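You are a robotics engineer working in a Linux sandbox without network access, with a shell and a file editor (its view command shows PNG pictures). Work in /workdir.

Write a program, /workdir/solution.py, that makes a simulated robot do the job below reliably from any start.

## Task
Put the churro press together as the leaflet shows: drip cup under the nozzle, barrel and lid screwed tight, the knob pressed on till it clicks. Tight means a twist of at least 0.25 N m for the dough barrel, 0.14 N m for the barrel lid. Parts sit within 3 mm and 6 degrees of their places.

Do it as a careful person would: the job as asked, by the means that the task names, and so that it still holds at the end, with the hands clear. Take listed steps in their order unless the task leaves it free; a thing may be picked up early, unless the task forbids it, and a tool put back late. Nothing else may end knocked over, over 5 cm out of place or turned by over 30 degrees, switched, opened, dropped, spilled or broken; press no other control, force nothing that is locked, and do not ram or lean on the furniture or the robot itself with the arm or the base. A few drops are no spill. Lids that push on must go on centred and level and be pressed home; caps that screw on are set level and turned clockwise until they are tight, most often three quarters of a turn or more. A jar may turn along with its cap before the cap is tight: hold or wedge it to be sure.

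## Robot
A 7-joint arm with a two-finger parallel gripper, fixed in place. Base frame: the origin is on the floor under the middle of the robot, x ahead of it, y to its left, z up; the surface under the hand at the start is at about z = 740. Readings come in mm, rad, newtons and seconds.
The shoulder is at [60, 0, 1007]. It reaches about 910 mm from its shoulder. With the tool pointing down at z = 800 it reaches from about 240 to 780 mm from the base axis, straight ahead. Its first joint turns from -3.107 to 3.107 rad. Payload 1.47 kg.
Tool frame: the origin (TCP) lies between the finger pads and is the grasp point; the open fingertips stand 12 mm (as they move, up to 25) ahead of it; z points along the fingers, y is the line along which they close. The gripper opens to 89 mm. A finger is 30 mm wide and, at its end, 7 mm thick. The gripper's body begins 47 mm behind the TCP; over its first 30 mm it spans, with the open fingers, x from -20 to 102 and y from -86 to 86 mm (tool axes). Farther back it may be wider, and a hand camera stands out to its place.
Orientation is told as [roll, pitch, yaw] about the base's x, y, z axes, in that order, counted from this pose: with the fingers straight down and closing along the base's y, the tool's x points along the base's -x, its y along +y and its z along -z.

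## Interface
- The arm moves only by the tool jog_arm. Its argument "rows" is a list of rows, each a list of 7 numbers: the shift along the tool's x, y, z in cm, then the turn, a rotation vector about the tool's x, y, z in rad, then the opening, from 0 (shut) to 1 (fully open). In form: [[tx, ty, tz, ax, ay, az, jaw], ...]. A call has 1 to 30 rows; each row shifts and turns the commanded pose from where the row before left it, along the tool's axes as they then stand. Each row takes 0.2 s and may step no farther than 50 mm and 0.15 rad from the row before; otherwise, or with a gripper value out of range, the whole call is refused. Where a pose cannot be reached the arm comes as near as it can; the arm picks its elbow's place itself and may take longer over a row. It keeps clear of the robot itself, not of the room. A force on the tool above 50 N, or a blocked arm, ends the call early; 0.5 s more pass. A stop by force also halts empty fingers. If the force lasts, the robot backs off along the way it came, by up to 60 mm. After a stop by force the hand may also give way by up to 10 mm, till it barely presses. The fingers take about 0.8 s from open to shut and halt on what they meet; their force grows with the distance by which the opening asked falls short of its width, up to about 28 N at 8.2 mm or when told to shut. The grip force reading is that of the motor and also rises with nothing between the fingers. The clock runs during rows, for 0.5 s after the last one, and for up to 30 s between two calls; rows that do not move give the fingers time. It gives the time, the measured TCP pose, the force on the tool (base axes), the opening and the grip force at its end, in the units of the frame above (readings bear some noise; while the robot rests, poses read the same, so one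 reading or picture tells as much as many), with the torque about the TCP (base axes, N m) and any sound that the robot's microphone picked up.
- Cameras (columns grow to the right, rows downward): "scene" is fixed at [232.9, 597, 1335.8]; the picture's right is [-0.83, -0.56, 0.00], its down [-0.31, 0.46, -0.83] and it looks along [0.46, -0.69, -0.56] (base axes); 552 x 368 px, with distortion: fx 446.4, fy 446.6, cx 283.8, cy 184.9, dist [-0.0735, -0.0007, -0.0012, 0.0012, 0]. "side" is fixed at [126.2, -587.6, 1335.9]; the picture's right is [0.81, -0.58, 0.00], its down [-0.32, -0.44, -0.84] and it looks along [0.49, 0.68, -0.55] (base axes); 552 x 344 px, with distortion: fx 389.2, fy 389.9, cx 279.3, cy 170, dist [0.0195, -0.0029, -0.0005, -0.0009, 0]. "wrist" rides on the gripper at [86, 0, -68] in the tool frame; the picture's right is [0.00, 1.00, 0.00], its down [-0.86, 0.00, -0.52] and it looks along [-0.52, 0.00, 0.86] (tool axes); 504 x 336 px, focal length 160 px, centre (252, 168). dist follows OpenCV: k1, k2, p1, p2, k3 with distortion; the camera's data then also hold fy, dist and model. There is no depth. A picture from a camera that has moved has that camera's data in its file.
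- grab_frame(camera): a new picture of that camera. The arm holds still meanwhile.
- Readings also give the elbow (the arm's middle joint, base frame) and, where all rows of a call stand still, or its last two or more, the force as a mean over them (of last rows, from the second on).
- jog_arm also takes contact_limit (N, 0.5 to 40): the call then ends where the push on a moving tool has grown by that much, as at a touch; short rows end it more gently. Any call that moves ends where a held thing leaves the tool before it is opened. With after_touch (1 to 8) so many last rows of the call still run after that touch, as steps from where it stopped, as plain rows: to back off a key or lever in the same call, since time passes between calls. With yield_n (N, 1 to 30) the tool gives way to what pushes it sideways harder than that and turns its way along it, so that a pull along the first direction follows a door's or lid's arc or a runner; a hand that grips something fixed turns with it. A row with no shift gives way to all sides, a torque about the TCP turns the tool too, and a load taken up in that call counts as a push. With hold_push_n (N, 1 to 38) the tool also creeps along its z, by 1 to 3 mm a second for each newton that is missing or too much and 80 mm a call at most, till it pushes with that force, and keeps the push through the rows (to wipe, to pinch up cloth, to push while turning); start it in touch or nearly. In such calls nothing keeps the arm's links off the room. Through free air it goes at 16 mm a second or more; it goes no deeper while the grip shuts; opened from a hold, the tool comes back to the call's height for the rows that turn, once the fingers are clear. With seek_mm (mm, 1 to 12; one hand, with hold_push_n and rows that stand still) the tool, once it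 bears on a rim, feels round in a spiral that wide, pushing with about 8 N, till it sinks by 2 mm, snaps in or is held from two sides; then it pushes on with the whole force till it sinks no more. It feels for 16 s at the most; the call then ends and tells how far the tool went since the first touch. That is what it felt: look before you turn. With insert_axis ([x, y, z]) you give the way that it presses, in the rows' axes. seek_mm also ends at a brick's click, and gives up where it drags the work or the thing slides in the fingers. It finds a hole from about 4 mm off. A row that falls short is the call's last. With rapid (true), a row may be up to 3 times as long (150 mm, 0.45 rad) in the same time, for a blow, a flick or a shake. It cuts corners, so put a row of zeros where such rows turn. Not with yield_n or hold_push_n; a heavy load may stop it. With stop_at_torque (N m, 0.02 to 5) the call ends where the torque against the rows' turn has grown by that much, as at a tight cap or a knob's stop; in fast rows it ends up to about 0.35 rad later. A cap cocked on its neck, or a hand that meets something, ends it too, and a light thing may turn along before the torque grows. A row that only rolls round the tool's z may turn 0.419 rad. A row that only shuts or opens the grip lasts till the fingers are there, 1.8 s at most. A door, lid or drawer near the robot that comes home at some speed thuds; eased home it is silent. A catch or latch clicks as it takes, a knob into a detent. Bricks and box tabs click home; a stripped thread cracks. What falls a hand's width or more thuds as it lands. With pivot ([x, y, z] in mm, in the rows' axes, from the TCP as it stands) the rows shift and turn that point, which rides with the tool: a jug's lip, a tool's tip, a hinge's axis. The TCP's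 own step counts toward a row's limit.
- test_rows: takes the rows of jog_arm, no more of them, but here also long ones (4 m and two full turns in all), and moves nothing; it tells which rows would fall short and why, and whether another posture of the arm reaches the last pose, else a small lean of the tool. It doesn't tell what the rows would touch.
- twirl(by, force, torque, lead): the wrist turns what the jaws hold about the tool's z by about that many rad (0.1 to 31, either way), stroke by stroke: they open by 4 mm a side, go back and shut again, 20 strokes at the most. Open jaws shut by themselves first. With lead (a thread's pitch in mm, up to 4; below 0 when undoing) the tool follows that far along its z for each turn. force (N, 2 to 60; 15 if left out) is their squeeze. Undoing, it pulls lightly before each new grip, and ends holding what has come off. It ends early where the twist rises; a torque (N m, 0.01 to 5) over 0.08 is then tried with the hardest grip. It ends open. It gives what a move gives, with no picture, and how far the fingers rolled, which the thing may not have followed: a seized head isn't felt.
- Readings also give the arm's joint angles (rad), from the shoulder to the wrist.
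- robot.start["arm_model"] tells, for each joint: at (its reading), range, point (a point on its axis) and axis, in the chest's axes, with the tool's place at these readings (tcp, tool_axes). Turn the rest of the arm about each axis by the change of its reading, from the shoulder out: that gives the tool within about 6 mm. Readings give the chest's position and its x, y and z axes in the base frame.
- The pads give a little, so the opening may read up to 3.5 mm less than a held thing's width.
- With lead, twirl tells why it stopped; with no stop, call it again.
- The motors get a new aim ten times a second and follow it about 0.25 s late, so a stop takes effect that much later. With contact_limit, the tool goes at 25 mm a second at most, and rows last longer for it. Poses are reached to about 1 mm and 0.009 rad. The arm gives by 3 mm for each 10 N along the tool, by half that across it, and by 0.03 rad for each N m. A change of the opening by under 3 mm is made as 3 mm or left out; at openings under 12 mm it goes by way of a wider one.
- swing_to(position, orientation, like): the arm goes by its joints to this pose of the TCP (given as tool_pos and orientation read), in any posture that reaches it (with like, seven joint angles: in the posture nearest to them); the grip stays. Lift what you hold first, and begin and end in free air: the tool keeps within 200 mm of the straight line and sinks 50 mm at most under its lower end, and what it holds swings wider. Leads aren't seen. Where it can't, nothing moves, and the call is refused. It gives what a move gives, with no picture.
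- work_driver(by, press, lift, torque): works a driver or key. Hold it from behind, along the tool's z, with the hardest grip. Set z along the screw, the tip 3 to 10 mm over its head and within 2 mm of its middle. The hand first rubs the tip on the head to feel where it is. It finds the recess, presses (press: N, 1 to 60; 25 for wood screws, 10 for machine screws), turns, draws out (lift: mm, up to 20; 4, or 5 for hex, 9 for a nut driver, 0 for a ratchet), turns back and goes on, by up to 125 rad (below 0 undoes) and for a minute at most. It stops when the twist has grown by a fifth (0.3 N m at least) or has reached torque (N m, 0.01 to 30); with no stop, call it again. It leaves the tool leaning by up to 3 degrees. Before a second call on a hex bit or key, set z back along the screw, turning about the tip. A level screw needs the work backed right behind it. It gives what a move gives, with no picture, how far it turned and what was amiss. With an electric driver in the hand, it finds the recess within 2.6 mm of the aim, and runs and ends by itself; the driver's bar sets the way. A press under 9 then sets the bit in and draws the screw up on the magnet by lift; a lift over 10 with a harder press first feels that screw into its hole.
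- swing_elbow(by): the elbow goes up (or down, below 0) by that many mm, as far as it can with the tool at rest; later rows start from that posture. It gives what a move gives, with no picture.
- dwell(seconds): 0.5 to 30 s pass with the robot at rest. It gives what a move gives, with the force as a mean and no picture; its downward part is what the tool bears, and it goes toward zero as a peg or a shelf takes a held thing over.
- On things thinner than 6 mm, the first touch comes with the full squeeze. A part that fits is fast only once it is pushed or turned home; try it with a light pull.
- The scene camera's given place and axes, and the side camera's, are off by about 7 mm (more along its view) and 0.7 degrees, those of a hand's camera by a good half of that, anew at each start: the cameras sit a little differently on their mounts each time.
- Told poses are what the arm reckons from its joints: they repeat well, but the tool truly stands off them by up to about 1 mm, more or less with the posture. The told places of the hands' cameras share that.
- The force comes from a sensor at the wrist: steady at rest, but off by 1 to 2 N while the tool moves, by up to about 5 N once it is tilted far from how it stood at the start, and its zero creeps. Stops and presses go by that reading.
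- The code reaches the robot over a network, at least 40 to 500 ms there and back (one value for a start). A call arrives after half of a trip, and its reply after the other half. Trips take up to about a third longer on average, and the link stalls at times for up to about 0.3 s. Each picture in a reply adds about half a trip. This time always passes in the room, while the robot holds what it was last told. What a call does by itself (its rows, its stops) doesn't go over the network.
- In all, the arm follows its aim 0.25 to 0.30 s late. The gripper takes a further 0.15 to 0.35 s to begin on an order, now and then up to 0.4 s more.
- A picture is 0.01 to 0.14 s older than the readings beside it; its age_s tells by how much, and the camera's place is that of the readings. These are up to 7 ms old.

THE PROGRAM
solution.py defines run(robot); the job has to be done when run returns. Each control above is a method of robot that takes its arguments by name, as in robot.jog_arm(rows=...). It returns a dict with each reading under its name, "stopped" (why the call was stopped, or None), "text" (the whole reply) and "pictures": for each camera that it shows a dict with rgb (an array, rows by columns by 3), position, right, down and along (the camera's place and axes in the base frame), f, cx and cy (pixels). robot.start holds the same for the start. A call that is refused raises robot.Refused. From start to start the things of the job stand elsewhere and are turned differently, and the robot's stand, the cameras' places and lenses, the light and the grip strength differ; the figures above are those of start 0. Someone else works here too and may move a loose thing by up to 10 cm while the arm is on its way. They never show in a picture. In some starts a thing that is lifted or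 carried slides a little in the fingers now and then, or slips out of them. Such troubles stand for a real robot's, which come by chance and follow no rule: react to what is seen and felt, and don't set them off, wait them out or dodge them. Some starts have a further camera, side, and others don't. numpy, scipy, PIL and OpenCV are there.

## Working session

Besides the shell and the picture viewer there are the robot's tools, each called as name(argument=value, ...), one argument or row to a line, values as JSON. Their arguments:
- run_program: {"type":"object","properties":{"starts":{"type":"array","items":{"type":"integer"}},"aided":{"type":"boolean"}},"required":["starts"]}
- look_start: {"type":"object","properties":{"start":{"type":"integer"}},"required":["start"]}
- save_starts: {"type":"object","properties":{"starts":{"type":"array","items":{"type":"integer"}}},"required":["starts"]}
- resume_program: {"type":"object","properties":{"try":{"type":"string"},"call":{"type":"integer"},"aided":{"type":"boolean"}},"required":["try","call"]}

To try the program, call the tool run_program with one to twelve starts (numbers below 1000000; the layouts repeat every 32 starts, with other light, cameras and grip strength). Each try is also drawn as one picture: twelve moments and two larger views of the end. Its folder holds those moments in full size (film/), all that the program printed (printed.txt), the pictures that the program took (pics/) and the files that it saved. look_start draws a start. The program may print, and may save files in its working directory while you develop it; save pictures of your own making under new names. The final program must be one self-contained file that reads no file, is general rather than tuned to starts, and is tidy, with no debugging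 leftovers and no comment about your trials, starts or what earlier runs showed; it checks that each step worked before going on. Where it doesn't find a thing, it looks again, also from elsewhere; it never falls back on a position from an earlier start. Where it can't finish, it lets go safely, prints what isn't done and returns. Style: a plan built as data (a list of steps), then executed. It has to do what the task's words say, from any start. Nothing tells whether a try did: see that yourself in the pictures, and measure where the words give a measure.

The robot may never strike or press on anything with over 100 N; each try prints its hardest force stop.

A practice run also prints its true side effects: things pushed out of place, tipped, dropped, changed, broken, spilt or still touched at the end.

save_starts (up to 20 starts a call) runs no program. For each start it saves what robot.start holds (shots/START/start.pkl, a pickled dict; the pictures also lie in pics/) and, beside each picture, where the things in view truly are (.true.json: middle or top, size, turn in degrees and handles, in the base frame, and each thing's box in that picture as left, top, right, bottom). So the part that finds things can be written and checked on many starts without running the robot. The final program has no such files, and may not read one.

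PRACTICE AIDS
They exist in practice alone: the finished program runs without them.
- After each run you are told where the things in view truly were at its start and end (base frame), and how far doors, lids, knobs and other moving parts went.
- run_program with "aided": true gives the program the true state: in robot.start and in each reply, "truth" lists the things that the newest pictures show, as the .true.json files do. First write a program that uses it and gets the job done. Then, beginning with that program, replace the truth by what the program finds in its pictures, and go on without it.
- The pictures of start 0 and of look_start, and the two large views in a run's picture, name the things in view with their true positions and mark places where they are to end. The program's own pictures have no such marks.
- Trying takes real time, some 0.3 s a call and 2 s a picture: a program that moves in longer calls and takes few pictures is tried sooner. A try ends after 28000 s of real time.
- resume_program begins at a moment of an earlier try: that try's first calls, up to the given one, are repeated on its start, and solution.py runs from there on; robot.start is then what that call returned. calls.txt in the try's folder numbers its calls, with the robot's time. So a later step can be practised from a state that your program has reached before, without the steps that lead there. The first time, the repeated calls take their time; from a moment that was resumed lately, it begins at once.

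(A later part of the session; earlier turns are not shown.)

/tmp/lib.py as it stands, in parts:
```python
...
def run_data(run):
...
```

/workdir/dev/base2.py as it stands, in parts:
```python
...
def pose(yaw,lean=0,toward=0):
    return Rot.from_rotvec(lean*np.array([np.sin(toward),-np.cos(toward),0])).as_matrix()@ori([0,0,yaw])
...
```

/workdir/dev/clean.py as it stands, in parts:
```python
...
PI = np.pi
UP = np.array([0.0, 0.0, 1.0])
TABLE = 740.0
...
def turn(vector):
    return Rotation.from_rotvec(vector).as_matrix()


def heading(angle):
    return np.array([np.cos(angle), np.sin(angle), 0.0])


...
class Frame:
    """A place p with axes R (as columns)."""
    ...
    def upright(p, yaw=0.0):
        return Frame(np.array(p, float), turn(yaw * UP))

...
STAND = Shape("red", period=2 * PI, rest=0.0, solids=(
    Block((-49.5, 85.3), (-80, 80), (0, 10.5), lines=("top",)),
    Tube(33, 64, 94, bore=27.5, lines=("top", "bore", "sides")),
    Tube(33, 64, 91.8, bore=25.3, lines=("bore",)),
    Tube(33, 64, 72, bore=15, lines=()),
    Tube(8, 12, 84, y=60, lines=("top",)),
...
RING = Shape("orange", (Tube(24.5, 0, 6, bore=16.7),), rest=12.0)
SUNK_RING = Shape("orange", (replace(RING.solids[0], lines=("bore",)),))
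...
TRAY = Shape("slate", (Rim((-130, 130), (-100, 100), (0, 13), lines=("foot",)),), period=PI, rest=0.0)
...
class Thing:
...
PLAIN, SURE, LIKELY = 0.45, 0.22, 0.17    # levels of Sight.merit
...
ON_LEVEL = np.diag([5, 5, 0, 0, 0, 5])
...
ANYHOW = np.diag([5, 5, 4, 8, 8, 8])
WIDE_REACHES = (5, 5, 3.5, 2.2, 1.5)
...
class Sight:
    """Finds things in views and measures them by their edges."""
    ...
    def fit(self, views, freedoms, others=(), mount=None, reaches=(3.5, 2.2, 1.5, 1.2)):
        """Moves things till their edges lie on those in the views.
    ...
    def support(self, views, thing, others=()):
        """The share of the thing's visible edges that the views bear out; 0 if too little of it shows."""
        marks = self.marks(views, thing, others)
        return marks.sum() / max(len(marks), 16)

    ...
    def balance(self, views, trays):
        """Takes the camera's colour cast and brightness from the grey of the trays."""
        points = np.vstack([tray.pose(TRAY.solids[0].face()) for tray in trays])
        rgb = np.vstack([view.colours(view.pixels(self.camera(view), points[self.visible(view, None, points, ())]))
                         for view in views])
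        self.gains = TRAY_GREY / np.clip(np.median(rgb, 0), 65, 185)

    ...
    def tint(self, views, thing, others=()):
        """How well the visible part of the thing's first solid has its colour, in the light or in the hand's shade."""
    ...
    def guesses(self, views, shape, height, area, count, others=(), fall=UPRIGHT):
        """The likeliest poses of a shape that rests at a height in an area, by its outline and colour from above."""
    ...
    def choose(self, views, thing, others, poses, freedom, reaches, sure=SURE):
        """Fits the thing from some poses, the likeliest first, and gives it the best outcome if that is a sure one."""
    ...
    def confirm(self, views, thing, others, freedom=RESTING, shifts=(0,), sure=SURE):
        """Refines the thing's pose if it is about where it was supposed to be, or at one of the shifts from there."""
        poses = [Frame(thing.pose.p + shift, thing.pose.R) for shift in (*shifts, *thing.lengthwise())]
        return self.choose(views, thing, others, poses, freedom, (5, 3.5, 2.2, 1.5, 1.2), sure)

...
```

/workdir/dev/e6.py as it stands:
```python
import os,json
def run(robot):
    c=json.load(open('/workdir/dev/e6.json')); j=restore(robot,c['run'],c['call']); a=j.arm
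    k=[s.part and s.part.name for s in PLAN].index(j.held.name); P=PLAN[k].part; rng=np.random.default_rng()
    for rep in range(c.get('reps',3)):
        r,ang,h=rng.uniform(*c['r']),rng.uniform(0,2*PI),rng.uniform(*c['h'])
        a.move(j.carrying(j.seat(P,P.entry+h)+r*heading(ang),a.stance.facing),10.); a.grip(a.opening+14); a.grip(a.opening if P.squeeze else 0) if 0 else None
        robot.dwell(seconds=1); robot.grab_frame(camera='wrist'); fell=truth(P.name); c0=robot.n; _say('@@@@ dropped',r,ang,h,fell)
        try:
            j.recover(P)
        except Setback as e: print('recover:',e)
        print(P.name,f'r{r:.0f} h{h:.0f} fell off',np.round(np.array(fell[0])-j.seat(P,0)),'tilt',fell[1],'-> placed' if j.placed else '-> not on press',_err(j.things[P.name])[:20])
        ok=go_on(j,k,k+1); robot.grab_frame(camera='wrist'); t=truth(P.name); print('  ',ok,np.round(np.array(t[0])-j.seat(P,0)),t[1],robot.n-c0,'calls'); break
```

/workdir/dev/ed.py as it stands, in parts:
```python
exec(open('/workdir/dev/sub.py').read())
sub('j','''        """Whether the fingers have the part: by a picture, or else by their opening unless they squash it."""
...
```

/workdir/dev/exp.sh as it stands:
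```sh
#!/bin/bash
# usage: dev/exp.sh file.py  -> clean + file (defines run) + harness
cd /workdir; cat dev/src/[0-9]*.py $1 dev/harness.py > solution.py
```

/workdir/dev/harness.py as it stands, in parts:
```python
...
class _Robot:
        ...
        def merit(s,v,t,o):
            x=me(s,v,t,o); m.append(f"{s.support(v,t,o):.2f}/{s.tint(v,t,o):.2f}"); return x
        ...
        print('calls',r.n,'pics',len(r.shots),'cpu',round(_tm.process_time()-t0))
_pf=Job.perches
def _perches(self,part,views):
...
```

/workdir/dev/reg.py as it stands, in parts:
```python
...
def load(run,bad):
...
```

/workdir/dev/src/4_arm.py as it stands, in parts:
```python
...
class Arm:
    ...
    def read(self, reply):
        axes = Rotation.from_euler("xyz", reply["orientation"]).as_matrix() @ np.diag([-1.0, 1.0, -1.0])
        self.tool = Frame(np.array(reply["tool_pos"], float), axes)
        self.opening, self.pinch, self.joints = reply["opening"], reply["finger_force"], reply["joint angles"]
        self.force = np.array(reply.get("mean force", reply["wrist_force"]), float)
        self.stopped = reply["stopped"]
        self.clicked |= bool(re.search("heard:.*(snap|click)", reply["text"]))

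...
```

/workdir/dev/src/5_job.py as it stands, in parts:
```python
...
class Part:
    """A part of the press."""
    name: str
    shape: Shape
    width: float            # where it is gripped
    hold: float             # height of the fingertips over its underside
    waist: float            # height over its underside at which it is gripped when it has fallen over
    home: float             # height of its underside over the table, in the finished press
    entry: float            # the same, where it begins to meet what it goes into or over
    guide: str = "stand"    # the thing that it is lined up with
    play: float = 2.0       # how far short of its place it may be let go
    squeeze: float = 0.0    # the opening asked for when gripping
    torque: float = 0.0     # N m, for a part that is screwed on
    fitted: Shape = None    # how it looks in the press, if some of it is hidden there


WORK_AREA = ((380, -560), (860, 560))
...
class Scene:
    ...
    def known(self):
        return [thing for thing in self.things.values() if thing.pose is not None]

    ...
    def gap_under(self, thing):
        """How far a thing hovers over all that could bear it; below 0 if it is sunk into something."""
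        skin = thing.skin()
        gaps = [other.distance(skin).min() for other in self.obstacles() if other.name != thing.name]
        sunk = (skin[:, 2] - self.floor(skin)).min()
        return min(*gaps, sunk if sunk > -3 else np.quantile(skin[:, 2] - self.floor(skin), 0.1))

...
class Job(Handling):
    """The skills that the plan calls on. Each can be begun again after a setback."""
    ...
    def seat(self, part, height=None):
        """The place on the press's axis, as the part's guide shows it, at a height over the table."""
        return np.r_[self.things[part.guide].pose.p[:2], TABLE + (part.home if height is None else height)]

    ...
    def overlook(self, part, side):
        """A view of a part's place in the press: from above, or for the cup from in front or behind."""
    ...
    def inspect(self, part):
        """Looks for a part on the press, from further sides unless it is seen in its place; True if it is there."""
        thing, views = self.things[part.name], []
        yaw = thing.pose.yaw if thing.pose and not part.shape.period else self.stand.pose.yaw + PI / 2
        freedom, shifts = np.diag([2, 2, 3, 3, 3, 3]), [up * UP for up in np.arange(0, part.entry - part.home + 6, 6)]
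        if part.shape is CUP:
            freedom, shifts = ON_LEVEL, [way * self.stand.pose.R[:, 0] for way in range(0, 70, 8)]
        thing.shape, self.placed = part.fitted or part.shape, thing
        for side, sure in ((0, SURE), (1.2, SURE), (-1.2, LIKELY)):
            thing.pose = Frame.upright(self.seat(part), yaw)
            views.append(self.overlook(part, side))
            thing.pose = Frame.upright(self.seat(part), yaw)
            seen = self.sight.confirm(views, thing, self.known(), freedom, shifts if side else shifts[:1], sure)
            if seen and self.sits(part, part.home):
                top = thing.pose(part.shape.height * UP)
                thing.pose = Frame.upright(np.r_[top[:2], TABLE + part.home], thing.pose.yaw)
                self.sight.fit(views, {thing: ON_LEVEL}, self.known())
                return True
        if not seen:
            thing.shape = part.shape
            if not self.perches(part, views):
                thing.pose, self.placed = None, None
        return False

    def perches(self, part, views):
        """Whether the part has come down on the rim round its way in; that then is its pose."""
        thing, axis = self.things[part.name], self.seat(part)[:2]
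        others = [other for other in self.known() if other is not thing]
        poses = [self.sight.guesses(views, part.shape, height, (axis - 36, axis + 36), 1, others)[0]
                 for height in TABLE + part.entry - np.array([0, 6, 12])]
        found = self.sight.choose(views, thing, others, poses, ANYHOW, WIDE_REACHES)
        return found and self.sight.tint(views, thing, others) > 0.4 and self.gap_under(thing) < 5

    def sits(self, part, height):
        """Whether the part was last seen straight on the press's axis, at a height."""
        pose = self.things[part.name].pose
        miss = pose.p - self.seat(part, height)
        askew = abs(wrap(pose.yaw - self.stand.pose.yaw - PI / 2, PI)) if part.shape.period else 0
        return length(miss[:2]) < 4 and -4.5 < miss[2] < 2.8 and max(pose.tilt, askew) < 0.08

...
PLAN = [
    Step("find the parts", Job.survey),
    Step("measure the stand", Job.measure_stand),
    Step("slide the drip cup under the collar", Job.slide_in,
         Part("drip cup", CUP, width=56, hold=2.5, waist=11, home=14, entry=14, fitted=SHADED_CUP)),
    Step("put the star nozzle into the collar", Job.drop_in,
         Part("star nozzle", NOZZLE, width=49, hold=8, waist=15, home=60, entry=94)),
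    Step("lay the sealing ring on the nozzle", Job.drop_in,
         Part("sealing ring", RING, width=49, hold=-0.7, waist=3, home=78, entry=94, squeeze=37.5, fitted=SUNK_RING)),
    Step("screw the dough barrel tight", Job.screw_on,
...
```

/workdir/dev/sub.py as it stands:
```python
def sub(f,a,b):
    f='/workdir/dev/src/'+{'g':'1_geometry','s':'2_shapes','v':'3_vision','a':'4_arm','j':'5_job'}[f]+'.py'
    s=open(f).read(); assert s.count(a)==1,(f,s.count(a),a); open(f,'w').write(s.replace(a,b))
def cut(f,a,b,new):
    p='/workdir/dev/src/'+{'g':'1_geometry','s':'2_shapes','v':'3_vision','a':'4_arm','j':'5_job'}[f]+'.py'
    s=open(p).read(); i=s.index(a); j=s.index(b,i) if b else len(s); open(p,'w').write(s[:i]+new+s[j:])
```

resume_program(
  try="060_start606",
  call=86,
  aided=true,
)

```text
start 606: the program ran to its end; ended at 302 s after 81 calls; force stops 0; side effects: none; picture: runs/063_start606/film.png
truly, at the start (base frame, mm): press stand middle [636.0, -30.0, 787.0], turned -90.0 degrees; drip cup middle [570.0, -225.0, 753.0], turned -90.0 degrees; star nozzle middle [572.0, 261.0, 753.0], turned -90.0 degrees; sealing ring middle [571.0, 174.0, 755.0], turned -90.0 degrees; plunger middle [691.0, 171.0, 827.0], turned -90.0 degrees; cross handle middle [660.0, -270.0, 753.0], turned -90.0 degrees; dough barrel middle [692.0, 256.0, 799.0], turned -90.0 degrees; barrel lid middle [570.0, -312.0, 753.0], turned -90.0 degrees; top knob middle [727.0, -270.0, 756.0], turned -90.0 degrees; grey parts tray middle [632.0, 216.0, 746.0], turned -90.0 degrees
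truly, at the end (base frame, mm): press stand middle [636.0, -30.0, 787.0], turned -90.0 degrees; drip cup middle [653.0, -30.0, 763.0], turned -33.0 degrees; star nozzle middle [653.0, -30.0, 809.0], turned -177.0 degrees; sealing ring middle [653.0, -31.0, 821.0], turned 168.0 degrees; plunger middle [692.0, 171.0, 827.0], turned -90.0 degrees; cross handle middle [660.0, -270.0, 753.0], turned -90.0 degrees; dough barrel middle [692.0, 256.0, 799.0], turned -90.0 degrees; barrel lid middle [570.0, -312.0, 753.0], turned -90.0 degrees; top knob middle [727.0, -270.0, 756.0], turned -90.0 degrees; grey parts tray middle [632.0, 216.0, 746.0], turned -90.0 degrees; churro press leaflet middle [908.0, -58.0, 873.0], turned -93.0 degrees; grey spares tray middle [645.0, -270.0, 746.0], turned -90.0 degrees
[ 10. -23.  97.] 0; [  9. -19.  97.] 0; [  7. -15.  97.] 0; [ 3. -7. 93.] 33; [ 1. -2. 89.] 20; [ 0. -1. 81.] 0; calls 81 pics 19 cpu 4
```

```bash
cd /workdir; for s in 623 614 631; do sed -n '/== present star/,/== insert dough/p' runs/060_start$s/log.txt | grep -E "PIC|== (pres|let|rec)" | sed 's/ PIC.*//' | tr '\n' ' '; echo; done; echo '{"run":"060_start606","call":63,"r":[14,18],"h":[4,8]}' > dev/e6.json
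```

```text
== present star nozzle #52 #54 #59 #63 #65 == let_go  #71 == present sealing ring #75 #77 #82 == recover sealing ring #84 == present sealing ring #88 #90 #92 #95 #97 #99 #101 #107 #111 #113 == let_go  #119 == present dough barrel #123 #125 #133 #138 #140 
== present star nozzle #49 #51 #56 #60 #62 == let_go  #68 == present sealing ring #72 #74 #80 #84 #86 == let_go  #92 == present dough barrel #96 #98 #104 #109 #111 
== present star nozzle #63 #65 #70 #74 #76 == let_go  #82 == present sealing ring #86 #88 #93 #97 #99 == let_go  #105 == present dough barrel #109 #111 #116 #121 #123 
```

resume_program(
  try="060_start606",
  call=63,
  aided=true,
)

```text
start 606: the program ran to its end; ended at 309 s after 95 calls; force stops 0; side effects: none; picture: runs/064_start606/film.png
truly, at the start (base frame, mm): press stand middle [636.0, -30.0, 787.0], turned -90.0 degrees; drip cup middle [570.0, -225.0, 753.0], turned -90.0 degrees; star nozzle middle [572.0, 261.0, 753.0], turned -90.0 degrees; sealing ring middle [571.0, 174.0, 755.0], turned -90.0 degrees; plunger middle [691.0, 171.0, 827.0], turned -90.0 degrees; cross handle middle [660.0, -270.0, 753.0], turned -90.0 degrees; dough barrel middle [692.0, 256.0, 799.0], turned -90.0 degrees; barrel lid middle [570.0, -312.0, 753.0], turned -90.0 degrees; top knob middle [727.0, -270.0, 756.0], turned -90.0 degrees; grey parts tray middle [632.0, 216.0, 746.0], turned -90.0 degrees
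truly, at the end (base frame, mm): press stand middle [635.0, -30.0, 787.0], turned -90.0 degrees; drip cup middle [653.0, -30.0, 763.0], turned -33.0 degrees; star nozzle middle [656.0, -37.0, 823.0], turned 168.0 degrees; sealing ring middle [571.0, 174.0, 755.0], turned -90.0 degrees; plunger middle [691.0, 171.0, 827.0], turned -90.0 degrees; cross handle middle [660.0, -270.0, 753.0], turned -90.0 degrees; dough barrel middle [692.0, 256.0, 799.0], turned -90.0 degrees; barrel lid middle [570.0, -312.0, 753.0], turned -90.0 degrees; top knob middle [727.0, -270.0, 756.0], turned -90.0 degrees; churro press leaflet middle [908.0, -58.0, 873.0], turned -93.0 degrees; grey spares tray middle [645.0, -270.0, 746.0], turned -90.0 degrees; grey parts tray middle [632.0, 216.0, 746.0], turned -90.0 degrees
[ 3. -7. 83.] 48; [ 3. -6. 83.] 48; [ 3. -6. 83.] 48; [ 3. -6. 83.] 49; [ 3. -7. 83.] 48; [ 3. -6. 83.] 49; [ 3. -7. 83.] 48; calls 95 pics 22 cpu 5
```

```bash
cd /workdir; sed -n '1,22p' runs/064_start606/log.txt | cut -c1-200; python - <<'EOF'
import cv2,glob,numpy as np
ims=[]
for run,idx in (('064_start606',(1,2,3)),('063_start606',(13,14,15))):
    fs=sorted(glob.glob(f'/workdir/runs/{run}/pics/*wrist.png'))[-(22 if '064' in run else 19):]
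    ims.append(np.hstack([cv2.resize(cv2.imread(fs[k])[70:210,172:332],None,fx=2.6,fy=2.6,interpolation=cv2.INTER_CUBIC) for k in idx]))
cv2.imwrite('/workdir/dev/a.png',np.vstack(ims))
EOF
```

```text
#1 PIC 0
#2 jog_5  t116.0 [662.6, -40.0, 870.0] [0.002, 0.007, 3.087] F[0.1, 0.6, -1.6] o48.9 g27.7  
== let_go 
#3 jog_1  t117.2 [663.1, -40.0, 870.1] [-0.004, 0.0, 3.088] F[-0.01, 0.52, -0.64] o62.9 g0.1  
#4 jog_4  t118.6 [663.2, -39.6, 900.4] [0.002, 0.007, 3.088] F[0.1, 0.3, -0.2] o62.9 g0.1  
#5 jog_3  t120.0 [617.3, -28.5, 876.2] [-0.003, 0.0, 3.087] F[0.0, 0.3, -0.1] o88.8 g0.1  
#6 PIC 1
     confirm press ok 0.59/0.65 [652.6 -30.4 740.2] y179.9 tilt0.0 d[-0.2 -0.2  0.2] err[-1.4 -0.3  0.2] true[636.0, -30.0, 787.0] y-90 tilt0
#7 jog_12  t123.3 [638.5, -62.0, 875.8] [-0.004, -0.007, -1.991] F[-0.1, 0.6, -0.2] o88.8 g0.1  
#8 PIC 2
     confirm press ok 0.56/0.67 [652.5 -30.6 740.1] y179.9 tilt0.0 d[-0.1 -0.2  0.1] err[-1.5 -0.6  0.1] true[636.0, -30.0, 787.0] y-90 tilt0
#9 jog_22  t128.7 [642.2, 1.9, 875.8] [-0.003, -0.007, 1.89] F[0.0, 0.5, -0.6] o88.8 g0.1  
#10 PIC 3
     confirm press ok 0.56/0.65 [652.5 -30.2 739.7] y179.9 tilt0.0 d[-0.1  0.2 -0.3] err[-1.5 -0.1 -0.3] true[636.0, -30.0, 787.0] y-90 tilt0
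#11 jog_1  t130.5 [642.2, 1.9, 875.7] [-0.003, -0.007, 1.892] F[-0.01, 0.6, -0.48] o17.6 g0.1  
#12 jog_3  t131.8 [642.8, 3.0, 949.2] [-0.002, 0.0, 1.892] F[0.0, 0.1, -0.2] o17.6 g0.0  
#13 jog_16  t135.6 [678.1, -81.3, 948.9] [-0.005, -0.005, -2.663] F[0.2, 0.5, -0.3] o17.6 g0.1  
#14 jog_3  t136.8 [679.7, -81.7, 888.7] [0.004, -0.001, -2.665] F[0.0, 0.4, -0.4] o17.6 g0.1  
#15 jog_15 {'contact_limit': 4.0} t140.4 [679.3, -81.9, 860.3] [0.002, -0.001, -2.665] F[0.1, 0.4, -0.1] o17.6 g0.1  
#16 jog_14 {'contact_limit': 4.0} t144.0 [672.7, -67.8, 862.0] [0.002, -0.001, -2.665] F[0.3, -0.7, 1.9] o17.6 g0.0 stopped in row 14: the force on the tool changed by as much as was asked; the comman
#17 jog_4  t145.4 [672.0, -67.6, 889.6] [0.002, -0.001, -2.665] F[0.0, 0.5, -0.3] o17.6 g0.0  
#18 jog_6  t147.3 [617.6, -28.6, 875.9] [0.0, 0.005, 3.088] F[0.3, 0.5, -0.1] o88.8 g0.2  
```

View /workdir/dev/a.png

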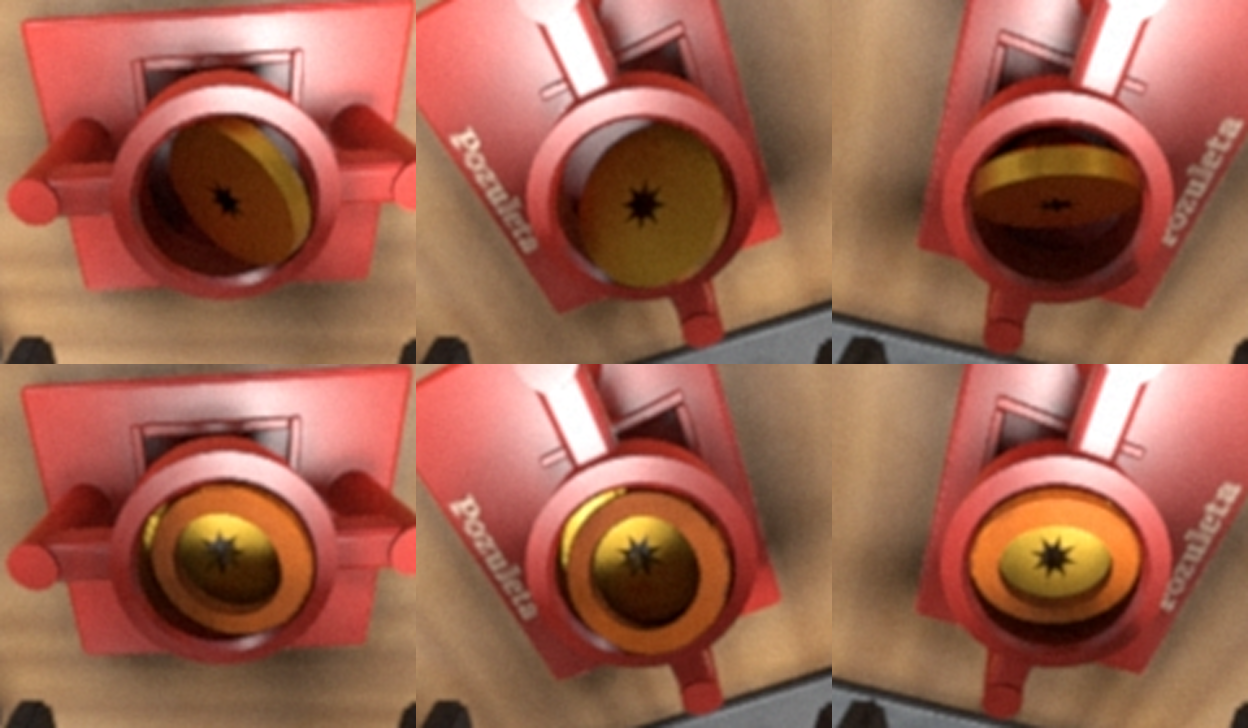

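```bash
cd /workdir; sed -n '40,80p' dev/lib.py; cat > dev/perch.py <<'EOF'
exec(open('/workdir/dev/lib.py').read())
PARTS={s.part.name:s.part for s in PLAN if s.part}
def samples(run,base):
    V,F=run_data(run); st=pickle.load(open(f'/workdir/runs/{run}/states.pkl','rb')); st=st[max(st)]
    for n,name,cen,tilt in pickle.load(open(f'/workdir/runs/{run}/samples.pkl','rb')):
        j=Job.__new__(Job); j.sight=Sight(); j.sight.mount=Frame(*st['mount']); j.stand=Thing('stand',STAND)
        j.things={p.name:Thing(p.name,p.shape) for p in PARTS.values()}|{'stand':j.stand}
        for k,e in st['things'].items(): j.things[k].pose=None if e is None else Frame(*e)
        j.trays=[Thing('tray',TRAY,Frame(*e)) for e in st['trays']]; j.leaflet=None; j.held=None; j.mounted=[j.things[k] for k in st['mounted']]
        j.sight.balance(base[:3],j.trays)
        yield j,PARTS[name],V[n:n+3],np.array(cen),tilt
def inplace(j,P,views):
    t=j.things[P.name]; out=[]
    for k in (1,2,3):
        t.shape=P.fitted or P.shape; t.pose=Frame.upright(j.seat(P)); sh=[u*UP for u in np.arange(0,P.entry-P.home+6,6)]
        j.sight.confirm(views[:k],t,j.known(),np.diag([2,2,3,3,3,3]),sh if k>1 else sh[:1],-1)
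        out.append(f"{j.sight.merit(views[:k],t,j.known()):.2f}{'S' if j.sits(P,P.home) else ''}")
    t.shape=P.shape; return ' '.join(out)
if __name__=='__main__':
  for run in sys.argv[1:]:
    base=run_data('060_start'+run.split('start')[1])[0]
    for j,P,views,cen,tilt in samples(run,base):
        t=j.things[P.name]; ip=inplace(j,P,views); t0=time.time(); ok=j.perches(P,views); O=[o for o in j.known() if o is not t]
        print(P.name,np.round(cen-j.seat(P,0)),tilt,'| in place',ip,'| perches',ok,f"{j.sight.support(views,t,O):.2f}/{j.sight.tint(views,t,O):.2f} gap {j.gap_under(t):.1f}",np.round(t.middle-cen,1),round(np.degrees(t.pose.tilt)),f'{time.time()-t0:.1f}s')
EOF
python dev/perch.py 063_start606 064_start606
```

```text
    return replace(globals()[e[0]],solids=tuple(so(x) for x in e[1]),shiny=e[2])
def run_data(run):
    d=f'/workdir/runs/{run}/'; st=pickle.load(open(d+'start.pkl','rb')); rig='wrist' in st.get('pictures',{}) and toolof(st).inverse()@camera_frame(st['pictures']['wrist'])
    V=[]
    for s in pickle.load(open(d+'shots.pkl','rb')):
        if 'wrist' not in s['pictures']: V.append(None); continue
        v=View(s['pictures']['wrist'],Frame(*s['rig']) if s.get('rig') else rig,s['state']['opening']); v.raw=s['pictures']['wrist']['rgb']; v.truth=s.get('truth'); v.call=s['call']; V.append(v)
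    F=[]
    for kind,k,n,name,ok,m,poses,before in pickle.load(open(d+'fits.pkl','rb')):
        S=Sight(); S.mount=Frame.upright((0,0,0)).nudged(m); T={a:Thing(a,dec(b[2]) if len(b)>2 else NAMES[a],Frame(*b[:2])) for a,b in poses.items()}
        F.append(dict(kind=kind,k=k,views=V[k-n+1:k+1],name=name,ok=ok,S=S,T=T,before=before and Frame(*before)))
    return V,F
def show_fit(f,box=(122,20,382,250),sc=2.5,refit=False):
    t=f['T'][f['name']]
    if refit: f['S'].fit(f['views'],{t:RESTING},f['T'].values(),reaches=(5,3.5,2.2,1.5,1.2))
    im=overlay(f['S'],f['views'][-1],[t],box,sc,list(f['T'].values())); cv2.putText(im,f"{f['k']} {f['name']}",(3,14),0,.5,(255,0,255),1); return im
sealing ring [ 10. -24.  97.] 0 | in place 0.08S 0.12 0.14 | perches True 0.53/0.53 gap -1.1 [ 0.1  0.1 -0.6] 1 0.4s
sealing ring [  9. -19.  97.] 0 | in place 0.07S 0.13 0.10 | perches True 0.51/0.56 gap -0.5 [-0.7  0.1  0.1] 1 0.4s
sealing ring [  7. -15.  97.] 0 | in place 0.03S 0.11 0.10S | perches True 0.56/0.61 gap -0.7 [-0.4  0.1 -0.4] 2 0.4s
sealing ring [ 3. -7. 93.] 33 | in place 0.20S 0.30 0.24 | perches True 0.28/0.53 gap -14.8 [ 0.5 -2.8 -5.9] 12 0.4s
sealing ring [ 1. -2. 89.] 20 | in place 0.32S 0.37S 0.30 | perches True 0.58/0.63 gap -12.5 [-0.8 -0.3 -0.4] 18 0.4s
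sealing ring [ 0. -1. 81.] 0 | in place 0.68S 0.63S 0.59S | perches True 0.58/0.70 gap -9.5 [-0.3 -0.2 -0.5] 2 0.4s
star nozzle [ 3. -7. 83.] 48 | in place 0.14S 0.29 0.25 | perches False 0.38/0.18 gap -12.0 [-3.5  6.7  1.5] 2 0.3s
star nozzle [ 3. -6. 83.] 48 | in place 0.14S 0.32 0.23 | perches False 0.31/0.22 gap -13.3 [-2.3  5.7  2.2] 5 0.3s
star nozzle [ 3. -6. 83.] 48 | in place 0.15S 0.31 0.25 | perches False 0.33/0.22 gap -14.2 [-2.5  4.7  2.7] 7 0.3s
star nozzle [ 3. -6. 83.] 49 | in place 0.15S 0.29 0.24 | perches False 0.33/0.20 gap -13.7 [-2.5  4.8  2.8] 4 0.3s
star nozzle [ 3. -7. 83.] 48 | in place 0.13S 0.33 0.26 | perches False 0.36/0.20 gap -14.4 [-1.3  5.5  4. ] 2 0.3s
star nozzle [ 3. -6. 83.] 49 | in place 0.15S 0.31 0.26 | perches False 0.39/0.19 gap -12.8 [-3.1  5.8  2.2] 3 0.3s
star nozzle [ 3. -7. 83.] 48 | in place 0.15S 0.30 0.24 | perches False 0.32/0.21 gap -14.6 [-1.8  6.5  2.9] 8 0.3s
```

```bash
cd /workdir; cat > /tmp/ed3.py <<'EOF'
exec(open('/workdir/dev/sub.py').read())
cut('j','''        thing.shape, self.placed = part.fitted or part.shape, thing
''','''    def sits(self''','''        thing.shape, self.placed = part.fitted or part.shape, thing
        for side, sure in ((0, SURE), (1.2, SURE), (-1.2, LIKELY)):
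            thing.pose = Frame.upright(self.seat(part), yaw)
            views.append(self.overlook(part, side))
            thing.pose = Frame.upright(self.seat(part), yaw)
            seen = self.sight.confirm(views, thing, self.known(), freedom, shifts if side else shifts[:1],
                                      PLAIN if part.flat else sure)
            if part.flat and side < 0:
                seen = self.in_collar(part, views)
            if seen and self.sits(part, part.home):
                top = thing.pose(part.shape.height * UP)
                thing.pose = Frame.upright(np.r_[top[:2], TABLE + part.home], thing.pose.yaw)
                self.sight.fit(views, {thing: ON_LEVEL}, self.known())
                return True
        if not seen:
            thing.shape, thing.pose, self.placed = part.shape, None, None
        return False

    def in_collar(self, part, views):
        """Works out whether a flat part lies in the collar, aslant in its mouth or on its rim; False if in none."""
        thing, mouth = self.things[part.name], self.seat(part, part.entry)
        area, face = (mouth[:2] - 36, mouth[:2] + 36), Frame.upright(-part.shape.height * UP)
        poses = [thing.pose, *self.sight.guesses(views, part.shape, mouth[2], area, 1, [self.stand])]
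        poses += [Frame(mouth + 3 * heading(angle) - 3 * UP, turn(tilt * heading(angle - PI / 2))) @ face
                  for angle, tilt in product(np.arange(8) * PI / 4, (0.35, 0.7))]
        thing.shape = part.shape
        return self.sight.choose(views, thing, self.known(), poses, ANYHOW, (7, *WIDE_REACHES), 0.0)

''')
sub('j','''    fitted: Shape = None    # how it looks in the press, if some of it is hidden there
''','''    fitted: Shape = None    # how it looks in the press, if some of it is hidden there
    flat: bool = False      # it is let fall into the collar, where it may hang aslant
''')
sub('j','''hold=8, waist=15, home=60, entry=94)),''','''hold=8, waist=15, home=60, entry=94, flat=True)),''')
sub('j','''waist=3, home=78, entry=94, squeeze=37.5, fitted=SUNK_RING)),''','''waist=3, home=78, entry=94, squeeze=37.5, flat=True,
              fitted=SUNK_RING)),''')
EOF
python /tmp/ed3.py; sed -i 's/Job.perches/Job.in_collar/g; s/     perches/     in_collar/' dev/harness.py; sed -i 's/ok=j.perches(P,views)/t.pose=Frame.upright(j.seat(P)); ok=j.in_collar(P,views)/' dev/perch.py; python dev/perch.py 063_start606 064_start606
cat > dev/perch2.py <<'EOF'
__name__='x'
exec(open('/workdir/dev/perch.py').read())
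# negatives (bare collar for the nozzle, nozzle only for the ring) and seated positives
for d in sorted(glob.glob('/workdir/runs/060_*')):
    run=d.split('/')[-1]; V,F=run_data(run); ST=pickle.load(open(d+'/states.pkl','rb')); out=[]
    def job(call):
        st=ST[max(k for k in ST if k<=call)]; j=Job.__new__(Job); j.sight=Sight(); j.sight.mount=Frame(*st['mount']); j.stand=Thing('stand',STAND)
        j.things={p.name:Thing(p.name,p.shape) for p in PARTS.values()}|{'stand':j.stand}
        for k,e in st['things'].items(): j.things[k].pose=None if e is None else Frame(*e)
        j.trays=[Thing('tray',TRAY,Frame(*e)) for e in st['trays']]; j.leaflet=None; j.held=None; j.mounted=[j.things[k] for k in st['mounted']]
        j.sight.balance(V[:3],j.trays); return j
    seat={n:[f for f in F if f['name']==n and f['kind']=='confirm' and f['ok'] and abs(f['T'][n].pose.p[2]-TABLE-PARTS[n].home)<4 ][-1]['views'] for n in('star nozzle','sealing ring')}
    for label,n,views in (('noz-',"star nozzle",V[3:6]),('noz+','star nozzle',seat['star nozzle']),('ring-','sealing ring',seat['star nozzle']),('ring+','sealing ring',seat['sealing ring'])):
        j=job(views[-1].call); P=PARTS[n]; t=j.things[n]; t.pose=Frame.upright(j.seat(P)); j.in_collar(P,views); O=[o for o in j.known() if o is not t]
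        out.append(f"{label} {j.sight.merit(views,t,O):.2f} ({j.sight.support(views,t,O):.2f}/{j.sight.tint(views,t,O):.2f}){'S' if j.sits(P,P.home) else ' '}")
    print(run,*out)
EOF
python dev/perch2.py
```

```text
sealing ring [ 10. -24.  97.] 0 | in place 0.08S 0.12 0.14 | perches True 0.53/0.53 gap -1.1 [ 0.1  0.1 -0.6] 1 1.5s
sealing ring [  9. -19.  97.] 0 | in place 0.07S 0.13 0.10 | perches True 0.52/0.57 gap -0.4 [-0.7  0.1  0.1] 1 2.1s
sealing ring [  7. -15.  97.] 0 | in place 0.03S 0.11 0.10S | perches True 0.57/0.62 gap -0.8 [-0.3  0.1 -0.3] 2 2.1s
sealing ring [ 3. -7. 93.] 33 | in place 0.20S 0.30 0.24 | perches True 0.29/0.59 gap -13.9 [-0.3 -0.6  0.2] 39 2.2s
sealing ring [ 1. -2. 89.] 20 | in place 0.32S 0.37S 0.30 | perches True 0.59/0.64 gap -12.4 [-0.8 -0.3 -0.4] 18 2.1s
sealing ring [ 0. -1. 81.] 0 | in place 0.68S 0.63S 0.59S | perches True 0.57/0.71 gap -9.7 [-0.5 -0.4 -0.8] 2 2.0s
star nozzle [ 3. -7. 83.] 48 | in place 0.14S 0.29 0.25 | perches True 0.47/0.20 gap -14.3 [-0.9 -1.6 -3.2] 37 1.6s
star nozzle [ 3. -6. 83.] 48 | in place 0.14S 0.32 0.23 | perches True 0.45/0.21 gap -14.0 [-0.2 -2.3 -3. ] 37 1.2s
star nozzle [ 3. -6. 83.] 48 | in place 0.15S 0.31 0.25 | perches True 0.45/0.21 gap -14.4 [-0.4 -2.3 -3.3] 37 1.6s
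star nozzle [ 3. -6. 83.] 49 | in place 0.15S 0.29 0.24 | perches True 0.42/0.21 gap -14.8 [ 0.  -2.1 -2.5] 38 1.6s
star nozzle [ 3. -7. 83.] 48 | in place 0.13S 0.33 0.26 | perches True 0.44/0.20 gap -14.1 [-0.4 -1.2 -3.2] 37 1.6s
star nozzle [ 3. -6. 83.] 49 | in place 0.15S 0.31 0.26 | perches True 0.44/0.21 gap -14.0 [-0.3 -2.1 -3. ] 37 1.7s
star nozzle [ 3. -7. 83.] 48 | in place 0.15S 0.30 0.24 | perches True 0.47/0.21 gap -14.2 [-0.3 -1.2 -3.3] 37 1.5s
060_start606 noz- 0.17 (0.55/0.00)  noz+ 0.70 (0.70/0.39)  ring- 0.29 (0.42/0.20)  ring+ 0.60 (0.60/0.69)S
060_start607 noz- 0.16 (0.52/0.00)  noz+ 0.76 (0.76/0.43)  ring- 0.29 (0.41/0.20)  ring+ 0.68 (0.68/0.62)S
060_start609 noz- 0.15 (0.50/0.00)  noz+ 0.76 (0.76/0.39)  ring- 0.25 (0.43/0.14)  ring+ 0.66 (0.66/0.68)S
060_start612 noz- 0.14 (0.48/0.00)  noz+ 0.50 (0.50/0.38)S ring- 0.23 (0.42/0.13)  ring+ 0.60 (0.60/0.63) 
060_start614 noz- 0.12 (0.41/0.00)  noz+ 0.75 (0.75/0.39)  ring- 0.28 (0.46/0.15)  ring+ 0.66 (0.66/0.65)S
060_start615 noz- 0.12 (0.41/0.00)  noz+ 0.76 (0.76/0.41)  ring- 0.24 (0.45/0.12)  ring+ 0.65 (0.65/0.53)S
060_start616 noz- 0.17 (0.57/0.00)  noz+ 0.75 (0.75/0.42)S ring- 0.18 (0.47/0.04)  ring+ 0.68 (0.68/0.63)S
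060_start619 noz- 0.14 (0.47/0.00)  noz+ 0.74 (0.74/0.40)  ring- 0.24 (0.46/0.11)  ring+ 0.58 (0.58/0.58)S
060_start623 noz- 0.12 (0.41/0.00)  noz+ 0.63 (0.63/0.39)  ring- 0.28 (0.41/0.19)  ring+ 0.63 (0.63/0.67)S
060_start626 noz- 0.14 (0.47/0.00)  noz+ 0.71 (0.71/0.36)  ring- 0.25 (0.42/0.15)  ring+ 0.60 (0.60/0.64)S
060_start629 noz- 0.16 (0.52/0.00)  noz+ 0.68 (0.68/0.42)  ring- 0.26 (0.43/0.16)  ring+ 0.65 (0.65/0.59)S
060_start631 noz- 0.15 (0.51/0.00)  noz+ 0.68 (0.68/0.46)  ring- 0.23 (0.35/0.19)  ring+ 0.61 (0.61/0.70)S
```

```bash
cd /workdir; cat > /tmp/ed4.py <<'EOF'
exec(open('/workdir/dev/sub.py').read())
sub('j','''                                      PLAIN if part.flat else sure)
            if part.flat and side < 0:
                seen = self.in_collar(part, views)
''','''                                      PLAIN if part.shape is RING else sure)
            if part.tint and side < 0 and not (seen and self.sits(part, part.home)):
                seen = self.in_collar(part, views)
''')
sub('j','''        return self.sight.choose(views, thing, self.known(), poses, ANYHOW, (7, *WIDE_REACHES), 0.0)
''','''        return (self.sight.choose(views, thing, self.known(), poses, ANYHOW, (7, *WIDE_REACHES))
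                and self.sight.tint(views, thing, self.known()) > part.tint)
''')
sub('j','''    flat: bool = False      # it is let fall into the collar, where it may hang aslant
''','''    tint: float = 0.0       # for a flat part that falls into the collar: the least of its colour that shows there
''')
sub('j','home=60, entry=94, flat=True','home=60, entry=94, tint=0.1')
sub('j','squeeze=37.5, flat=True,','squeeze=37.5, tint=0.3,')
EOF
python /tmp/ed4.py; echo '{"run":"060_start606","call":63,"r":[14,18],"h":[4,8]}' > dev/e6.json; dev/exp.sh dev/e6.py
```

```text
(no output)
```

resume_program(
  try="060_start606",
  call=63,
  aided=true,
)

```text
start 606: the program ran to its end; ended at 2237 s after 925 calls; force stops 0; side effects: none; picture: runs/065_start606/film.png
truly, at the start (base frame, mm): press stand middle [636.0, -30.0, 787.0], turned -90.0 degrees; drip cup middle [570.0, -225.0, 753.0], turned -90.0 degrees; star nozzle middle [572.0, 261.0, 753.0], turned -90.0 degrees; sealing ring middle [571.0, 174.0, 755.0], turned -90.0 degrees; plunger middle [691.0, 171.0, 827.0], turned -90.0 degrees; cross handle middle [660.0, -270.0, 753.0], turned -90.0 degrees; dough barrel middle [692.0, 256.0, 799.0], turned -90.0 degrees; barrel lid middle [570.0, -312.0, 753.0], turned -90.0 degrees; top knob middle [727.0, -270.0, 756.0], turned -90.0 degrees; grey parts tray middle [632.0, 216.0, 746.0], turned -90.0 degrees
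truly, at the end (base frame, mm): press stand middle [635.0, -30.0, 787.0], turned -90.0 degrees; drip cup middle [653.0, -30.0, 763.0], turned -33.0 degrees; star nozzle middle [654.0, -21.0, 825.0], turned -170.0 degrees; sealing ring middle [571.0, 174.0, 755.0], turned -90.0 degrees; plunger middle [691.0, 171.0, 827.0], turned -90.0 degrees; cross handle middle [660.0, -270.0, 753.0], turned -90.0 degrees; dough barrel middle [692.0, 256.0, 799.0], turned -90.0 degrees; barrel lid middle [570.0, -312.0, 753.0], turned -90.0 degrees; top knob middle [727.0, -270.0, 756.0], turned -90.0 degrees; grey parts tray middle [632.0, 216.0, 746.0], turned -90.0 degrees; churro press leaflet middle [908.0, -58.0, 873.0], turned -93.0 degrees
star nozzle r18 h6 fell off [ 1.  9. 85.] tilt 64 -> not on press 
While trying to put the star nozzle into the collar: the star nozzle is not found
While trying to put the star nozzle into the collar: the star nozzle is not found
While trying to put the star nozzle into the collar: the star nozzle is not found
While trying to put the star nozzle into the collar: the star nozzle is not found
While trying to put the star nozzle into the collar: the star nozzle is not found
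While trying to put the star nozzle into the collar: the star nozzle is not found
gave up put the star nozzle into the collar
   False [ 1.  9. 85.] 64 920 calls
calls 925 pics 367 cpu 941
```

```bash
cd /workdir; cut -c1-210 runs/065_start606/log.txt | grep -v "confirm press\|PIC" | head -60; echo '{"run":"060_start606","call":86,"r":[12,15],"h":[10,20]}' > dev/e6.json
```

```text
#2 jog_5  t116.0 [654.8, -12.1, 870.5] [0.001, 0.007, 3.088] F[0.1, 0.4, -1.6] o48.9 g27.8  
#3 jog_1  t117.2 [654.6, -12.4, 870.8] [0.0, 0.003, 3.087] F[-0.09, 0.47, -0.66] o62.9 g0.0  
#4 dwel0 {'seconds': 1} t118.8 [654.6, -12.4, 870.7] [0.0, 0.003, 3.087] F[-0.17, 0.6, -0.01] o62.9 g0.0  
@@@@ dropped 17.6161468553586 1.4631370883666552 5.520673135499814 ([654.0, -21.0, 825.0], 64)
== recover star nozzle
     confirm star nozzle FAILED 0.07/0.10 0.08/0.10 0.08/0.09 0.07/0.10 0.05/0.13 0.03/0.11 [654.8 -12.3 839.6] y-3.5 tilt0.2 d[0. 0. 0.] err[ 0.8  8.7 23.6] true[654.0, -21.0, 825.0] y-170 tilt64
#7 jog_1  t120.5 [654.6, -12.4, 870.7] [0.0, 0.003, 3.087] F[-0.16, 0.57, -0.04] o76.7 g0.0  
#8 jog_4  t121.9 [655.2, -12.4, 901.1] [0.0, 0.003, 3.087] F[0.0, 0.7, -0.6] o76.7 g0.1  
== measure_stand 
== inspect star nozzle
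#9 jog_3  t123.3 [617.1, -28.0, 875.6] [0.0, 0.003, 3.087] F[0.0, 0.5, -0.3] o88.8 g0.0  
     confirm star nozzle FAILED 0.20/0.13 [652.8 -30.3 800. ] y-90.1 tilt0.0 d[0. 0. 0.] err[ -1.2  -9.3 -16. ] true[654.0, -21.0, 825.0] y-170 tilt64
#11 jog_12  t126.6 [639.7, -62.8, 876.3] [-0.003, -0.002, -1.99] F[0.1, 0.5, -0.1] o88.8 g0.1  
     confirm star nozzle ok 0.19/0.18 0.15/0.16 0.38/0.18 0.42/0.17 0.33/0.14 0.19/0.14 [652.9 -30.  815.3] y-90.1 tilt1.3 d[ 0.1  0.4 15.3] err[-0.9 -9.1 -0.7] true[654.0, -21.0, 825.0] y-170 tilt64
#13 jog_22  t132.4 [641.8, 3.3, 876.3] [0.005, 0.0, 1.89] F[0.3, 0.4, -0.6] o88.8 g0.1  
     confirm star nozzle ok 0.17/0.13 0.16/0.12 0.38/0.12 0.38/0.12 0.28/0.12 0.22/0.11 [653.  -29.4 816.3] y-90.1 tilt4.2 d[ 0.2  0.9 16.3] err[-0.9 -9.1  0.3] true[654.0, -21.0, 825.0] y-170 tilt64
     in_collar False 0.38/0.12 gap -13.2 [653.  -29.4 816.3] tilt4.2 err[-0.9 -9.1  0.3] true[654.0, -21.0, 825.0] y-170 tilt64
== present star nozzle
== pick star nozzle
== find 
#15 jog_4  t136.5 [640.8, 2.9, 985.4] [-0.002, -0.005, 1.892] F[-0.3, 0.2, -0.3] o88.8 g0.0  
#16 jog_12  t139.5 [569.6, 189.8, 984.3] [0.007, 0.346, -3.136] F[0.3, 0.3, -0.3] o88.8 g0.0  
#17 jog_2  t140.6 [570.5, 190.3, 984.5] [0.0, 0.339, -3.138] F[0.1, 0.4, -0.1] o88.8 g0.1  
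#19 jog_6  t142.6 [569.9, -0.6, 984.2] [-0.005, 0.333, 3.134] F[0.3, 0.5, 0.3] o88.8 g0.1  
#21 jog_6  t144.6 [571.0, -189.8, 985.7] [0.002, 0.34, 3.14] F[0.1, 0.7, -0.2] o88.8 g0.0  
     search star nozzle FAILED 0.22/0.25 0.19/0.29 0.13/0.32
     search star nozzle ok 0.21/0.27 0.18/0.29 0.14/0.32 0.13/0.18 0.14/0.06 0.23/0.31 [666.3 -85.8 744.1] y0.0 tilt0.2  err[ 12.3 -64.9 -71.9] true[654.0, -21.0, 825.0] y-170 tilt64
== examine star nozzle
#23 jog_14  t156.4 [668.8, -109.8, 986.2] [-0.007, 0.0, 1.706] F[0.2, 0.5, -0.2] o88.8 g0.0  
#24 jog_5  t158.2 [669.5, -110.5, 841.9] [0.003, 0.0, 1.696] F[0.1, 0.3, 0.0] o88.8 g0.1  
#26 jog_7  t160.4 [685.3, -102.7, 841.4] [0.003, 0.002, 2.407] F[-0.1, 0.5, -0.8] o88.8 g0.2  
#28 jog_2  t161.7 [685.5, -102.7, 867.3] [-0.005, 0.0, 2.405] F[0.2, 0.6, -0.8] o88.8 g0.1  
#29 jog_17  t165.7 [656.4, -108.8, 866.6] [-0.001, -0.004, -1.982] F[0.2, 0.4, 0.0] o88.8 g0.0  
#30 jog_2  t166.7 [655.3, -108.5, 842.1] [-0.002, 0.004, -1.983] F[0.4, 0.2, -0.3] o88.8 g0.1  
     study star nozzle FAILED 0.19/0.00 [670.3 -80.9 748.7] y-53.4 tilt44.2 d[4.  4.9 4.6] err[ 17.5 -66.  -69.9] true[654.0, -21.0, 825.0] y-170 tilt64
== find 
#32 jog_5  t176.3 [655.4, -108.6, 985.1] [0.0, 0.004, -1.983] F[0.2, 0.7, -0.4] o88.8 g0.1  
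#33 jog_12  t179.4 [570.1, -190.0, 985.1] [0.0, 0.34, -3.14] F[0.0, 0.6, -0.2] o88.8 g0.2  
#34 jog_2  t180.4 [570.1, -190.0, 985.1] [0.0, 0.34, -3.14] F[0.0, 0.7, -0.2] o88.8 g0.1  
#36 jog_6  t182.4 [571.1, 0.3, 984.9] [0.002, 0.34, -3.14] F[-0.1, 0.3, -0.5] o88.8 g0.0  
#38 jog_6  t184.4 [571.5, 190.4, 985.0] [0.0, 0.341, 3.14] F[0.0, 0.0, -0.2] o88.8 g0.1  
     search star nozzle FAILED 0.10/0.33
     search star nozzle ok 0.12/0.33 0.19/0.27 0.07/0.08 0.23/0.28 [596.7 -32.7 771. ] y180.0 tilt87.8  err[-66.3 -11.6 -53.7] true[654.0, -21.0, 825.0] y-170 tilt64
== examine star nozzle
#40 jog_13  t195.4 [582.2, -8.2, 985.2] [0.0, 0.0, 1.776] F[0.3, 0.9, -0.1] o88.8 g0.1  
#41 jog_4  t196.9 [581.7, -8.2, 876.9] [0.002, 0.0, 1.776] F[-0.3, 0.4, -0.6] o88.8 g0.0  
#43 jog_12  t200.1 [563.1, -31.6, 877.0] [0.002, 0.001, 3.087] F[0.3, 0.8, -0.5] o88.8 g0.0  
#45 jog_12  t203.2 [580.1, -56.3, 878.1] [-0.002, -0.002, -1.904] F[-0.3, 0.7, -0.4] o88.8 g0.0  
     study star nozzle FAILED 0.30/0.02 [593.9 -30.5 762.5] y179.0 tilt80.1 d[-2.8  2.2 -8.5] err[-68.9  -9.3 -60.9] true[654.0, -21.0, 825.0] y-170 tilt64
== find 
#47 jog_4  t212.2 [580.2, -56.2, 985.2] [-0.002, -0.002, -1.904] F[-0.2, 0.8, -0.1] o88.8 g0.1  
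#48 jog_12  t215.2 [569.5, -190.4, 984.5] [0.002, 0.338, -3.14] F[-0.1, 0.5, -0.1] o88.8 g0.0  
#49 jog_2  t216.2 [570.3, -190.4, 984.7] [-0.005, 0.344, 3.141] F[0.0, 0.5, -0.3] o88.8 g0.1  
#51 jog_6  t218.2 [570.0, 0.3, 984.0] [0.002, 0.339, -3.14] F[-0.1, 0.4, -0.4] o88.8 g0.0  
#53 jog_5  t220.0 [570.5, -0.1, 1151.3] [0.002, 0.339, -3.142] F[-0.1, 0.8, -0.2] o88.8 g0.1  
#54 swin0 {'position': [470.0, 0.0, 1150.0], 'orientation': [0.0, 0.0, 3.141592653589793], 'like': [0, 0, 0, 1.6, 0, 1.6, 0]} t222.2 [470.1, -0.0, 1149.6] [0.003, 0.001, 3.14] F[0.1, 0.7, -0.6] o88.8 g0.1  
#55 jog_8  t224.5 [569.3, 190.7, 985.8] [0.002, 0.337, 3.14] F[0.0, 0.6, -0.4] o88.8 g0.1  
     search star nozzle FAILED 0.13/0.34 0.21/0.23
     search star nozzle ok 0.11/0.34 0.23/0.22 0.18/0.27 0.13/0.05 0.44/0.16 [ 635.7 -254.5  769. ] y-2.6 tilt88.1  err[  -9.3 -233.6  -55.7] true[654.0, -21.0, 825.0] y-170 tilt64
== examine star nozzle
```

resume_program(
  try="060_start606",
  call=86,
  aided=true,
)

```text
start 606: the program ran to its end; ended at 202 s after 28 calls; force stops 0; side effects: none; picture: runs/066_start606/film.png
truly, at the start (base frame, mm): press stand middle [636.0, -30.0, 787.0], turned -90.0 degrees; drip cup middle [570.0, -225.0, 753.0], turned -90.0 degrees; star nozzle middle [572.0, 261.0, 753.0], turned -90.0 degrees; sealing ring middle [571.0, 174.0, 755.0], turned -90.0 degrees; plunger middle [691.0, 171.0, 827.0], turned -90.0 degrees; cross handle middle [660.0, -270.0, 753.0], turned -90.0 degrees; dough barrel middle [692.0, 256.0, 799.0], turned -90.0 degrees; barrel lid middle [570.0, -312.0, 753.0], turned -90.0 degrees; top knob middle [727.0, -270.0, 756.0], turned -90.0 degrees; grey parts tray middle [632.0, 216.0, 746.0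], turned -90.0 degrees
truly, at the end (base frame, mm): press stand middle [636.0, -30.0, 787.0], turned -90.0 degrees; drip cup middle [653.0, -30.0, 763.0], turned -33.0 degrees; star nozzle middle [653.0, -30.0, 809.0], turned -177.0 degrees; sealing ring middle [652.0, -30.0, 821.0], turned 174.0 degrees; plunger middle [692.0, 171.0, 827.0], turned -90.0 degrees; cross handle middle [660.0, -270.0, 753.0], turned -90.0 degrees; dough barrel middle [692.0, 256.0, 799.0], turned -90.0 degrees; barrel lid middle [570.0, -312.0, 753.0], turned -90.0 degrees; top knob middle [727.0, -270.0, 756.0], turned -90.0 degrees; grey spares tray middle [645.0, -270.0, 746.0], turned -90.0 degrees; grey parts tray middle [632.0, 216.0, 746.0], turned -90.0 degrees; churro press leaflet middle [908.0, -58.0, 873.0], turned -93.0 degrees
sealing ring r13 h14 fell off [-7.  2. 94.] tilt 35 -> placed err[-1.1  0.3 -0.7] 
   True [-1.  0. 81.] 0 23 calls
calls 28 pics 8 cpu 5
```

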